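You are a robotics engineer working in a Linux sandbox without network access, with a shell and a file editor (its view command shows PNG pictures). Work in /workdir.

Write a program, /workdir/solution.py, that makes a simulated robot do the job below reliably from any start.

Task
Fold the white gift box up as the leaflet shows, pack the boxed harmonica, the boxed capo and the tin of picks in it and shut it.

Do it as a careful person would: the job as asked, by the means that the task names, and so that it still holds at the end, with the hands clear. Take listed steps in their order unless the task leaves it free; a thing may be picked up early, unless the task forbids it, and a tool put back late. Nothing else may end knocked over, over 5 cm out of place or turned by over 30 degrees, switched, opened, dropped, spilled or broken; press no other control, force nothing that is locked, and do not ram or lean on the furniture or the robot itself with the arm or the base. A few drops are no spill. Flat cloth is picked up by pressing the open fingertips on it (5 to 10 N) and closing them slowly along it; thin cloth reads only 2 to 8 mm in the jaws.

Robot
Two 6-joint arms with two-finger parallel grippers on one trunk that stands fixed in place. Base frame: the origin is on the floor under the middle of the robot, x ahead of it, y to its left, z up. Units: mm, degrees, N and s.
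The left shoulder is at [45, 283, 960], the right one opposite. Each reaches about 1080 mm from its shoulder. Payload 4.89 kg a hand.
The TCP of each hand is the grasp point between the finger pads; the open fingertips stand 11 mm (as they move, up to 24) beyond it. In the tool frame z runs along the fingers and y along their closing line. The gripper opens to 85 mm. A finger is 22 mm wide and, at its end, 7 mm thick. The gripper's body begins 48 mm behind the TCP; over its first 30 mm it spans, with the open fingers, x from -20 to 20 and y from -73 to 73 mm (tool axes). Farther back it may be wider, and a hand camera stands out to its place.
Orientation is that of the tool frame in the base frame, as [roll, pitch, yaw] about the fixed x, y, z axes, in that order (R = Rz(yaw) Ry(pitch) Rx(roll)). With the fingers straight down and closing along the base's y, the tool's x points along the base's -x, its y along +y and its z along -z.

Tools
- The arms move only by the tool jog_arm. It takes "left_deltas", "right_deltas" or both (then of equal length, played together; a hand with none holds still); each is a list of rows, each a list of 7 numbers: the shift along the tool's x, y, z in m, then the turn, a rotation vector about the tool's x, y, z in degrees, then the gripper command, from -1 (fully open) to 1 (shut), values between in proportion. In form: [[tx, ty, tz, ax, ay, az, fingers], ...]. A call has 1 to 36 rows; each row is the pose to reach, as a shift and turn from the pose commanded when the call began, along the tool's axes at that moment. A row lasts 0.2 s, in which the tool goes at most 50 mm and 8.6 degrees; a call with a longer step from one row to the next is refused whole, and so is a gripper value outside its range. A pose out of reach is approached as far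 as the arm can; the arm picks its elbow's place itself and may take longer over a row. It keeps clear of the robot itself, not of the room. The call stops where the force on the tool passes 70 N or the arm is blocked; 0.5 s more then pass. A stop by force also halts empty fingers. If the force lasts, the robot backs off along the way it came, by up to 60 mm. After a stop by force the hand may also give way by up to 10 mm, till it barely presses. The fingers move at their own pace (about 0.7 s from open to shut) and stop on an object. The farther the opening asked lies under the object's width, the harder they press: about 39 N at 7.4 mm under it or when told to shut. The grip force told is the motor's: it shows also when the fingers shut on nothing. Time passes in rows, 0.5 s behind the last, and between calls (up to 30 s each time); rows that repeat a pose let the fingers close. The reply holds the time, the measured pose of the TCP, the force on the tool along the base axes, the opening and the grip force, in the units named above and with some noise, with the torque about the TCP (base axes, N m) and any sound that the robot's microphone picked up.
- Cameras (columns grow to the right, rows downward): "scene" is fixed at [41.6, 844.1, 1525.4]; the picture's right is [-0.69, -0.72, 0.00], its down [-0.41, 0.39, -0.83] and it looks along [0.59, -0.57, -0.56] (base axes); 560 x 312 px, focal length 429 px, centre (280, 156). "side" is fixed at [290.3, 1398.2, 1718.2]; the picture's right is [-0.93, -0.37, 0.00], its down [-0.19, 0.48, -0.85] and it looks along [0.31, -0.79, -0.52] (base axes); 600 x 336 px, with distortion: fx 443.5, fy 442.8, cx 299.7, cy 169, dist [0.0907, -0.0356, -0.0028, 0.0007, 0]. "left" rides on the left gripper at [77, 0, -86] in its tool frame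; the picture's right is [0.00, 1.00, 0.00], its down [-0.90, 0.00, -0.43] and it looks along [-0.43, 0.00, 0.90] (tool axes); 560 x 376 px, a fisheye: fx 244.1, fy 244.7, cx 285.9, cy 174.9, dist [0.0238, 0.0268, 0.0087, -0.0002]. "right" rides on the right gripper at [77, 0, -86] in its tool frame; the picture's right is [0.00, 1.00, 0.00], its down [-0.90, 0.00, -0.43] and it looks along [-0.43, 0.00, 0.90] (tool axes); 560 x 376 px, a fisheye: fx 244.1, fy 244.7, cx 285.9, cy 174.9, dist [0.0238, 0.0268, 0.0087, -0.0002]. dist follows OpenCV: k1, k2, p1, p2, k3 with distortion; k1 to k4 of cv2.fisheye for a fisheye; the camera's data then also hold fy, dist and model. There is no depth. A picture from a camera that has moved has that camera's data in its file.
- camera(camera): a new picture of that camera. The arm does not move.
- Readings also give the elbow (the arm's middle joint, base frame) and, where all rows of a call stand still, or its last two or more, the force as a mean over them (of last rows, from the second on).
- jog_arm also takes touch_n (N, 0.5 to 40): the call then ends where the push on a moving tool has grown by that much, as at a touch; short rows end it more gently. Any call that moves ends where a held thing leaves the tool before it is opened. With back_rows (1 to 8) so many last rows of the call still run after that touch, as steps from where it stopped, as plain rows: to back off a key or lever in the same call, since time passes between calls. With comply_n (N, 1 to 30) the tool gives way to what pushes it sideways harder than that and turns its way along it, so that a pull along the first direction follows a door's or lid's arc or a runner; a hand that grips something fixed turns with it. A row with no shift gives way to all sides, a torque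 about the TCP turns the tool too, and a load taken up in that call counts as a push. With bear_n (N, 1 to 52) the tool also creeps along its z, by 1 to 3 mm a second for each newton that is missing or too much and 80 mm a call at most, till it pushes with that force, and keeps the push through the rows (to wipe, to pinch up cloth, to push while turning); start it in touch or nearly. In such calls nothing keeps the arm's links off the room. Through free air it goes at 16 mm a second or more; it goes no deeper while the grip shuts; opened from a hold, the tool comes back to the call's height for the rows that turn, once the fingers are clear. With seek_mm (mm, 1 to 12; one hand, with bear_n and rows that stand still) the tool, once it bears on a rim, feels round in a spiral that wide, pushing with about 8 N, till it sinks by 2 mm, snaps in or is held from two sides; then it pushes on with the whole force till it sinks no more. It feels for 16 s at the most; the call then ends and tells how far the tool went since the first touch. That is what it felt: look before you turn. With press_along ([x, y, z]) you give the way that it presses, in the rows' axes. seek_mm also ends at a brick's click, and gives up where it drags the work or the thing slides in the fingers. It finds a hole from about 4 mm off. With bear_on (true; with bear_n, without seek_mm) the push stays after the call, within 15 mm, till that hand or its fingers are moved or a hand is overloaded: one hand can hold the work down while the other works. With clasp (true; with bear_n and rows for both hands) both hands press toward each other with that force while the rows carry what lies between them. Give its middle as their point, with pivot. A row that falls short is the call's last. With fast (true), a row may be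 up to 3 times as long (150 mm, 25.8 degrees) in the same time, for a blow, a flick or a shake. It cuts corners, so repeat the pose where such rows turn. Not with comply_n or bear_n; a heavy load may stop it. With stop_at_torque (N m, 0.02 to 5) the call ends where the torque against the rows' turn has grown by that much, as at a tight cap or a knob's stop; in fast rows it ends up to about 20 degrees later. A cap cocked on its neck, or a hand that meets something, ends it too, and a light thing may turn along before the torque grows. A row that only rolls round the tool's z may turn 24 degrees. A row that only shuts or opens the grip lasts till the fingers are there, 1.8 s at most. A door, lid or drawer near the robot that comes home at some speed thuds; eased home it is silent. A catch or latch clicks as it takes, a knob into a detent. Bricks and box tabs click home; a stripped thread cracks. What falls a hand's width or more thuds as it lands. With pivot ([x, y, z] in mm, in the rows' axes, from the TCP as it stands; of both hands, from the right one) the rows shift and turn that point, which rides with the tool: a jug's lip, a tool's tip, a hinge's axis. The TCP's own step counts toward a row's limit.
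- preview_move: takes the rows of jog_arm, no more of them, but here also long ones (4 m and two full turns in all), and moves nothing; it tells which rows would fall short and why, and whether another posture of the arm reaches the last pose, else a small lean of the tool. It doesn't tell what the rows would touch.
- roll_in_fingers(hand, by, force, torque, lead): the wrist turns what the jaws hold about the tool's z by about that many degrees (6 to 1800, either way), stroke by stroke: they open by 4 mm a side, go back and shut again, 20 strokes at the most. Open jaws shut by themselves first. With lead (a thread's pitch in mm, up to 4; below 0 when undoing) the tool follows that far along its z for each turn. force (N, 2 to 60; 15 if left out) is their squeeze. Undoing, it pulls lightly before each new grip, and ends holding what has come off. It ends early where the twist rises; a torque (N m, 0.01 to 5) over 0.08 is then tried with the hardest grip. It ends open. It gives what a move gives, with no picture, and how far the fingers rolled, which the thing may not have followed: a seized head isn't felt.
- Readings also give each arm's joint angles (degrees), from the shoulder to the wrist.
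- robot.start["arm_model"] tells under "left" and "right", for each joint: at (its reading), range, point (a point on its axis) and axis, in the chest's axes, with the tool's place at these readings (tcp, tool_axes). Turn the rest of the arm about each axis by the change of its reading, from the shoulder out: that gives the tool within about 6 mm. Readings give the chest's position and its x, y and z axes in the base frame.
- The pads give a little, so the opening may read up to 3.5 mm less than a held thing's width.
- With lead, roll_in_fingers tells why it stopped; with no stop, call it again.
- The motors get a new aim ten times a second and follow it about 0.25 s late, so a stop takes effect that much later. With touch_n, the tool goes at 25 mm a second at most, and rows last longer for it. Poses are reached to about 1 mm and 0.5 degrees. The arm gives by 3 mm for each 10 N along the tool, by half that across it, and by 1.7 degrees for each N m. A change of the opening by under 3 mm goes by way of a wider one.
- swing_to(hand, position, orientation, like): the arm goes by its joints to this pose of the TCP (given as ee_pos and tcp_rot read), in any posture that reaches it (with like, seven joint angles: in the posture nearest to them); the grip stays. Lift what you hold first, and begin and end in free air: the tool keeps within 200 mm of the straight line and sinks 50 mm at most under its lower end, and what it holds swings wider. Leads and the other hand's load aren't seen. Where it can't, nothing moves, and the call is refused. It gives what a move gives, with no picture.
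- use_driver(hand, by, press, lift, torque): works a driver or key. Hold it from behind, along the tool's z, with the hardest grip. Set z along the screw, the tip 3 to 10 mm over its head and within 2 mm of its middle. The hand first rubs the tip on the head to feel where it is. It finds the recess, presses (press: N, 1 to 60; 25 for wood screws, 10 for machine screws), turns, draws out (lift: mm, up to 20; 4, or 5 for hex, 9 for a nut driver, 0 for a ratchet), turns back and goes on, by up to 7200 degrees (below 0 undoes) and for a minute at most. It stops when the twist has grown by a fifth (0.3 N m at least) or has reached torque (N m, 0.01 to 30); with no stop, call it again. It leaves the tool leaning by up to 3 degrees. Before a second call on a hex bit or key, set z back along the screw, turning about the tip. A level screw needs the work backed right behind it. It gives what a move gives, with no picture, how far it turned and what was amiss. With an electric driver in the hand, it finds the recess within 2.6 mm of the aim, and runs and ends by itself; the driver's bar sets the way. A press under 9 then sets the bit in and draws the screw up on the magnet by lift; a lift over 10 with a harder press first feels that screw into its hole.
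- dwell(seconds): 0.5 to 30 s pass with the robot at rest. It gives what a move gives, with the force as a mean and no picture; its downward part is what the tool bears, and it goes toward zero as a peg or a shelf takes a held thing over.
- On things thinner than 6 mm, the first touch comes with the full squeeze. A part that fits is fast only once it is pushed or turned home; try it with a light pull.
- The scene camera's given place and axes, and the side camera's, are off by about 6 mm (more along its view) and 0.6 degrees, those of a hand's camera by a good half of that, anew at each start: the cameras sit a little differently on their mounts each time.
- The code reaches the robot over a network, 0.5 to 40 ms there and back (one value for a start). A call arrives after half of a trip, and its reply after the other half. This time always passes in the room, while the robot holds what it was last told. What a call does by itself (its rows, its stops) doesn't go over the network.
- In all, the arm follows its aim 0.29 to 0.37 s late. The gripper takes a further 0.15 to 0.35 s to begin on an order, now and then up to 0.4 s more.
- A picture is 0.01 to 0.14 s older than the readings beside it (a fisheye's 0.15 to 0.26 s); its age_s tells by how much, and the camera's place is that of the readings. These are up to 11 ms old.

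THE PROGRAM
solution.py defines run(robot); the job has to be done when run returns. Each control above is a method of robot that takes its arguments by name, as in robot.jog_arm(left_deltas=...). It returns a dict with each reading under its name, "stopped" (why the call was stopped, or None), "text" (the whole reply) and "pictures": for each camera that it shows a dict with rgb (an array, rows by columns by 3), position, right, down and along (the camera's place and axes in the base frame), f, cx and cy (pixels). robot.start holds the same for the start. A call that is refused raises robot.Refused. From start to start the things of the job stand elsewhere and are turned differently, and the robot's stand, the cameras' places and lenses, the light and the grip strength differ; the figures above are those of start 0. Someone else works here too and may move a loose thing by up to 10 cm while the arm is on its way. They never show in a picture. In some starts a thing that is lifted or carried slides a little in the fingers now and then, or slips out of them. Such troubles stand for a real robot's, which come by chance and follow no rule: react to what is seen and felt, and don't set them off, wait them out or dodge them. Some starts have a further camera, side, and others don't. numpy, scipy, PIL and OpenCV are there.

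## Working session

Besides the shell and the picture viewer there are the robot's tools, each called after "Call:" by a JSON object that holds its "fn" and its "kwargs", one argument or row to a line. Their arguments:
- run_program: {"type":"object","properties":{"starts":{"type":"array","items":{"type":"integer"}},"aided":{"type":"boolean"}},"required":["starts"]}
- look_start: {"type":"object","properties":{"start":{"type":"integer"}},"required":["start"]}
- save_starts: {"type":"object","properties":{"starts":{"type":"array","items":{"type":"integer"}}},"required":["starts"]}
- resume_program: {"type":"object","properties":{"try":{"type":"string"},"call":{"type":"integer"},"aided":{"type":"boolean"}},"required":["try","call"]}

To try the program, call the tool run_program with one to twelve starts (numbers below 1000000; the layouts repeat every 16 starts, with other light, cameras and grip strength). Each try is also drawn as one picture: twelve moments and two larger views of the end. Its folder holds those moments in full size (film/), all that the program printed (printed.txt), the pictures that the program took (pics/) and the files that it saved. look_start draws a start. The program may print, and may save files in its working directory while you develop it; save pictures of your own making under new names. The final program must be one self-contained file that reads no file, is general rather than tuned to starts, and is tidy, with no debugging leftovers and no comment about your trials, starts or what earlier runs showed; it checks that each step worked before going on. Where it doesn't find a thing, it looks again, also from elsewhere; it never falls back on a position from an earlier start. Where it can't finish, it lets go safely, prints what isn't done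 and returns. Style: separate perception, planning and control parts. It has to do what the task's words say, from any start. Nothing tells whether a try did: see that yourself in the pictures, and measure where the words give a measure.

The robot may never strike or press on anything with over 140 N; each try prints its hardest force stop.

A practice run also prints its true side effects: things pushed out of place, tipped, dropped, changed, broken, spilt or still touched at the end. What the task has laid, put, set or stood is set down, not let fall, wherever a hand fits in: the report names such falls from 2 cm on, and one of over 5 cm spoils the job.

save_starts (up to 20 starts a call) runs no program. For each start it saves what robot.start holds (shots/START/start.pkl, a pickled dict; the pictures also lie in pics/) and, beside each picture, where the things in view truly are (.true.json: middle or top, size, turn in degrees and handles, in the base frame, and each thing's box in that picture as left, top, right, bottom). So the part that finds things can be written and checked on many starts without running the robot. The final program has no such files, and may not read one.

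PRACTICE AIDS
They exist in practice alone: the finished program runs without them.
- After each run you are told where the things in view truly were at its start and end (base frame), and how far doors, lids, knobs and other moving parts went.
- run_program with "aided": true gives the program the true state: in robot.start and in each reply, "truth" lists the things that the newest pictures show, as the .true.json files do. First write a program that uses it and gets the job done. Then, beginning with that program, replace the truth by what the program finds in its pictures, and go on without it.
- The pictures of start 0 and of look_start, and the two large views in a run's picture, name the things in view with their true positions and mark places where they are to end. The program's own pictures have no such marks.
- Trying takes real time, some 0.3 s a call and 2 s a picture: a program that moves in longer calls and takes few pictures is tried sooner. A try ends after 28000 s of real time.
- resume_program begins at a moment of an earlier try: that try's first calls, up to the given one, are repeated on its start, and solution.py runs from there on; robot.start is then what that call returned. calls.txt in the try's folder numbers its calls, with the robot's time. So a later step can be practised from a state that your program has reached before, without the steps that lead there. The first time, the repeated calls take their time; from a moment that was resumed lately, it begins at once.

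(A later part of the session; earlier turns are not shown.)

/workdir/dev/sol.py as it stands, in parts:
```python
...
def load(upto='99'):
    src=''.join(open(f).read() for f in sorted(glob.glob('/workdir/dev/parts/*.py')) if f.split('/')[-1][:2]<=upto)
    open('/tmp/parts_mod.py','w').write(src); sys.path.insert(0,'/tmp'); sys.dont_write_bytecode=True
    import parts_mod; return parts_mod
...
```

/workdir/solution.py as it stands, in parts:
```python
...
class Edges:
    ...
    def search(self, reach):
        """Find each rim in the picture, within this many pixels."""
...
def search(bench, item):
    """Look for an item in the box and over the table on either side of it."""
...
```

```bash
cd /workdir && python3 - <<'E'
import glob,re,itertools
from PIL import Image, ImageDraw
W,H=280,200
ds=sorted(glob.glob('runs/089_start*'),key=lambda d:int(d.split('start')[1]))
im=Image.new('RGB',(W*6,H*4))
for i,d in enumerate(ds):
    ps=sorted(glob.glob(d+'/pics/*_right.png'))
    n=[int(re.search(r'(\d+)_right',p)[1]) for p in ps]
    k=max(j for j in range(len(n)-1) if n[j+1]-n[j]>20)
    for c,p in enumerate((ps[k],ps[-1])):
        t=Image.open(p).convert('RGB').crop((140,60,420,260))
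        ImageDraw.Draw(t).text((3,3),d.split('start')[1]+' '+p[-13:],fill=(255,255,0))
        im.paste(t,((i%3*2+c)*W,i//3*H))
    s=''.join({'jog_arm':'j','camera':'c','dwell':'D'}.get(l.split()[3],'?') for l in open(d+'/calls.txt') if len(l.split())>3)
    print(d.split('start')[1],' '.join(k+str(len(list(g))) for k,g in itertools.groupby(s[-88:])))
im.save('dev/packed_089.png')
E
cmp solution.py dev/final_v5.py && cmp solution.py runs/089_start106/solution.py && echo same
```

```text
85 c1 j1 c2 j2 c1 j1 c1 j9 c3 j2 c1 j1 c1 j9 c3 j1 c1 j1 c1 j8 c3 j1 c2 j6 D1 j21 c2 j2
86 c1 j1 c2 j2 c1 j1 c1 j9 c3 j2 c1 j1 c1 j9 c3 j1 c1 j1 c1 j8 c3 j1 c2 j6 D1 j21 c2 j2
87 c1 j1 c2 j2 c1 j1 c1 j9 c3 j2 c1 j1 c1 j9 c3 j1 c1 j1 c1 j8 c3 j1 c2 j6 D1 j21 c2 j2
88 j3 c1 j1 c1 j1 c1 j3 c2 j6 c3 j2 c1 j1 c1 j9 c3 j1 c1 j1 c1 j8 c3 j1 c2 j6 D1 j20 c2 j2
89 j2 c1 j1 c1 j2 c1 j1 c1 j9 c3 j2 c1 j1 c1 j9 c3 j1 c1 j1 c1 j8 c3 j1 c2 j6 D1 j20 c2 j2
90 c1 j1 c2 j2 c1 j1 c1 j9 c3 j2 c1 j1 c1 j9 c3 j1 c1 j1 c1 j8 c3 j1 c2 j6 D1 j21 c2 j2
101 j1 c1 j1 c2 j2 c1 j1 c1 j9 c3 j2 c1 j1 c1 j9 c3 j1 c1 j1 c1 j8 c3 j1 c2 j6 D1 j20 c2 j2
102 c1 j1 c2 j2 c1 j1 c1 j9 c3 j2 c1 j1 c1 j9 c3 j1 c1 j1 c1 j8 c3 j1 c2 j6 D1 j21 c2 j2
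103 j2 c1 j1 c2 j2 c1 j1 c1 j9 c3 j2 c1 j1 c1 j9 c3 j1 c1 j1 c1 j8 c3 j1 c2 j5 D1 j20 c2 j2
104 c1 j1 c2 j2 c1 j1 c1 j9 c3 j2 c1 j1 c1 j9 c3 j1 c1 j1 c1 j8 c3 j1 c2 j6 D1 j21 c2 j2
105 c1 j1 c2 j2 c1 j1 c1 j9 c3 j2 c1 j1 c1 j9 c3 j1 c1 j1 c1 j8 c3 j1 c2 j6 D1 j21 c2 j2
106 c1 j1 c2 j2 c1 j1 c1 j9 c3 j2 c1 j1 c1 j9 c3 j1 c1 j1 c1 j8 c3 j1 c2 j6 D1 j21 c2 j2
same
```

View /workdir/dev/packed_089.png

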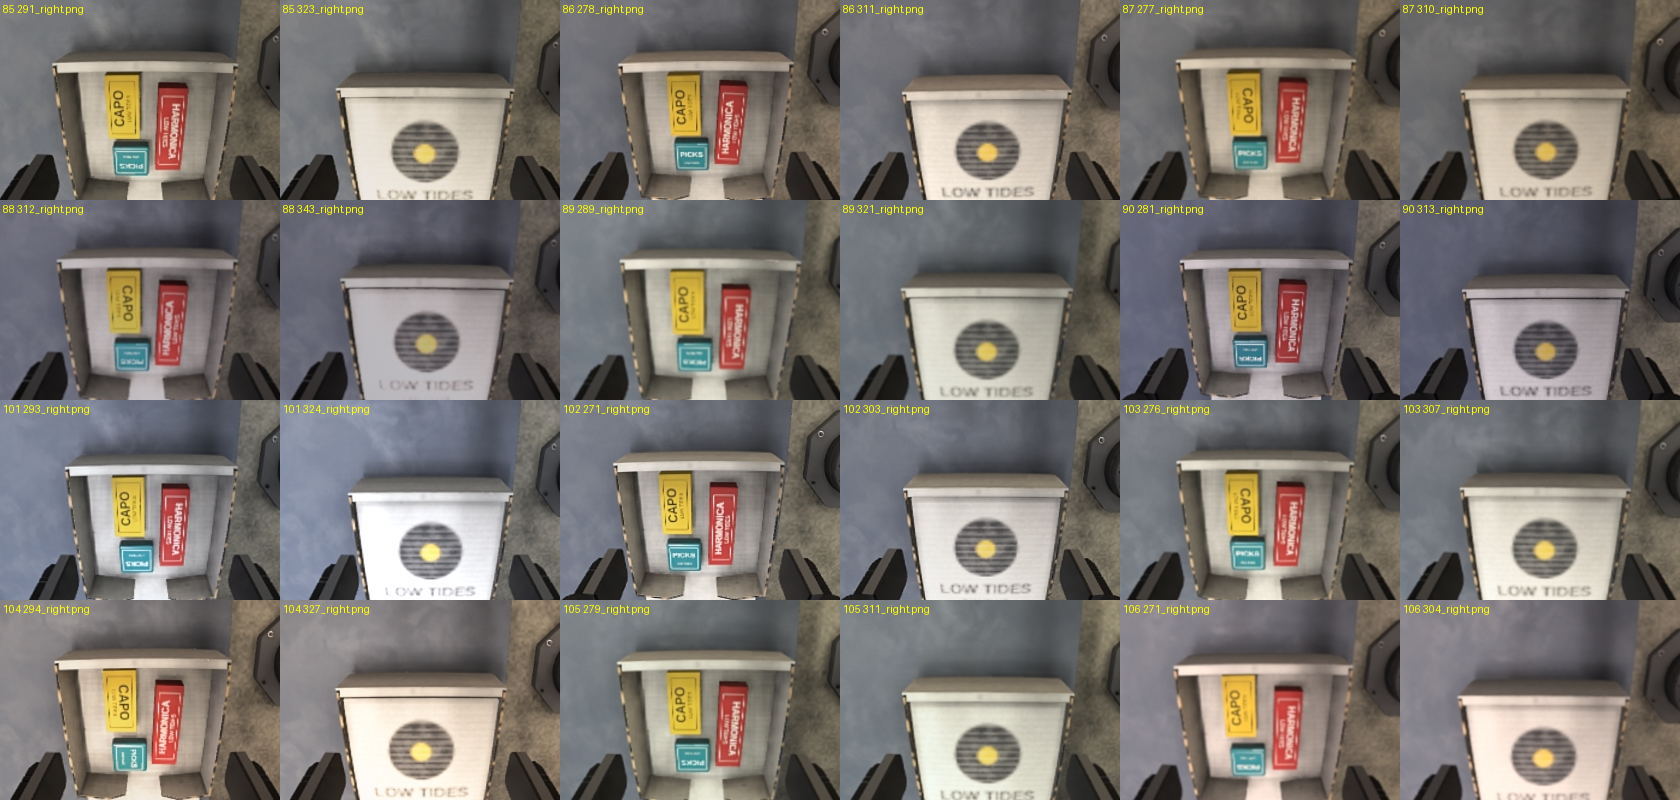

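```bash
cd /workdir && python3 - <<'E'
import glob,re,json,itertools
from PIL import Image, ImageDraw
W,H=280,188
im=Image.new('RGB',(W*6,H*3))
for d,row,cnt in(('runs/089_start88',0,12),('runs/089_start89',2,6)):
    s=''.join({'jog_arm':'j','camera':'c','dwell':'D'}.get(l.split()[3],'?') for l in open(d+'/calls.txt') if len(l.split())>3)
    print(' '.join(k+str(len(list(g))) for k,g in itertools.groupby(s[-125:])))
    ps=sorted(glob.glob(d+'/pics/*.png'))
    ps=ps[:-14][-cnt-(0 if row==0 else 2):][:cnt]
    for i,p in enumerate(ps):
        t=Image.open(p).convert('RGB').resize((W,H)); j=json.load(open(p[:-3]+'json'))
        ImageDraw.Draw(t).text((3,3),d[-2:]+' '+p.split('/')[-1]+' '+str([round(v) for v in j['position']]),fill=(255,255,0))
        im.paste(t,(i%6*W,(row+i//6)*H))
im.save('dev/retries_089.png')
E
```

```text
D1 j2 c1 j16 c1 j3 c1 j1 c2 j2 c1 j1 c1 j7 c1 j1 c1 j1 c1 j3 c2 j6 c3 j2 c1 j1 c1 j9 c3 j1 c1 j1 c1 j8 c3 j1 c2 j6 D1 j20 c2 j2
j9 D1 j2 c1 j16 c1 j3 c1 j1 c2 j2 c1 j1 c1 j2 c1 j1 c1 j9 c3 j2 c1 j1 c1 j9 c3 j1 c1 j1 c1 j8 c3 j1 c2 j6 D1 j20 c2 j2
```

View /workdir/dev/retries_089.png

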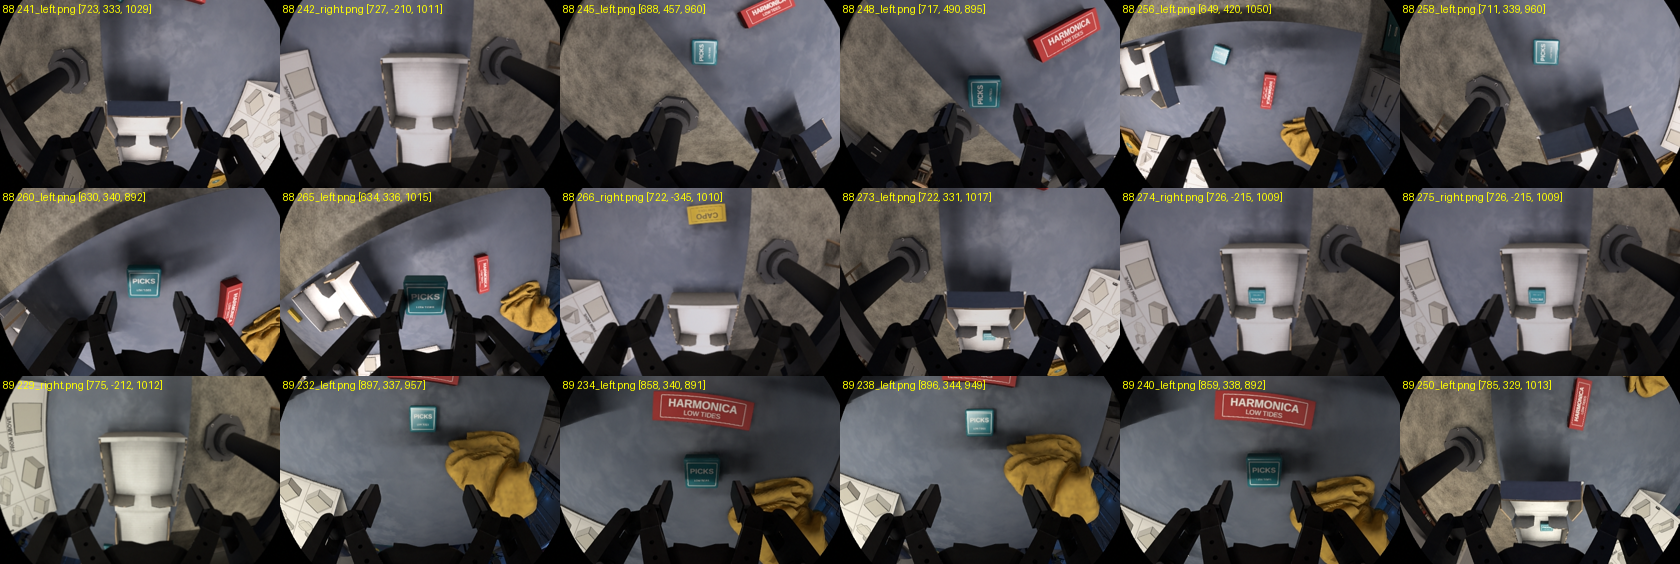

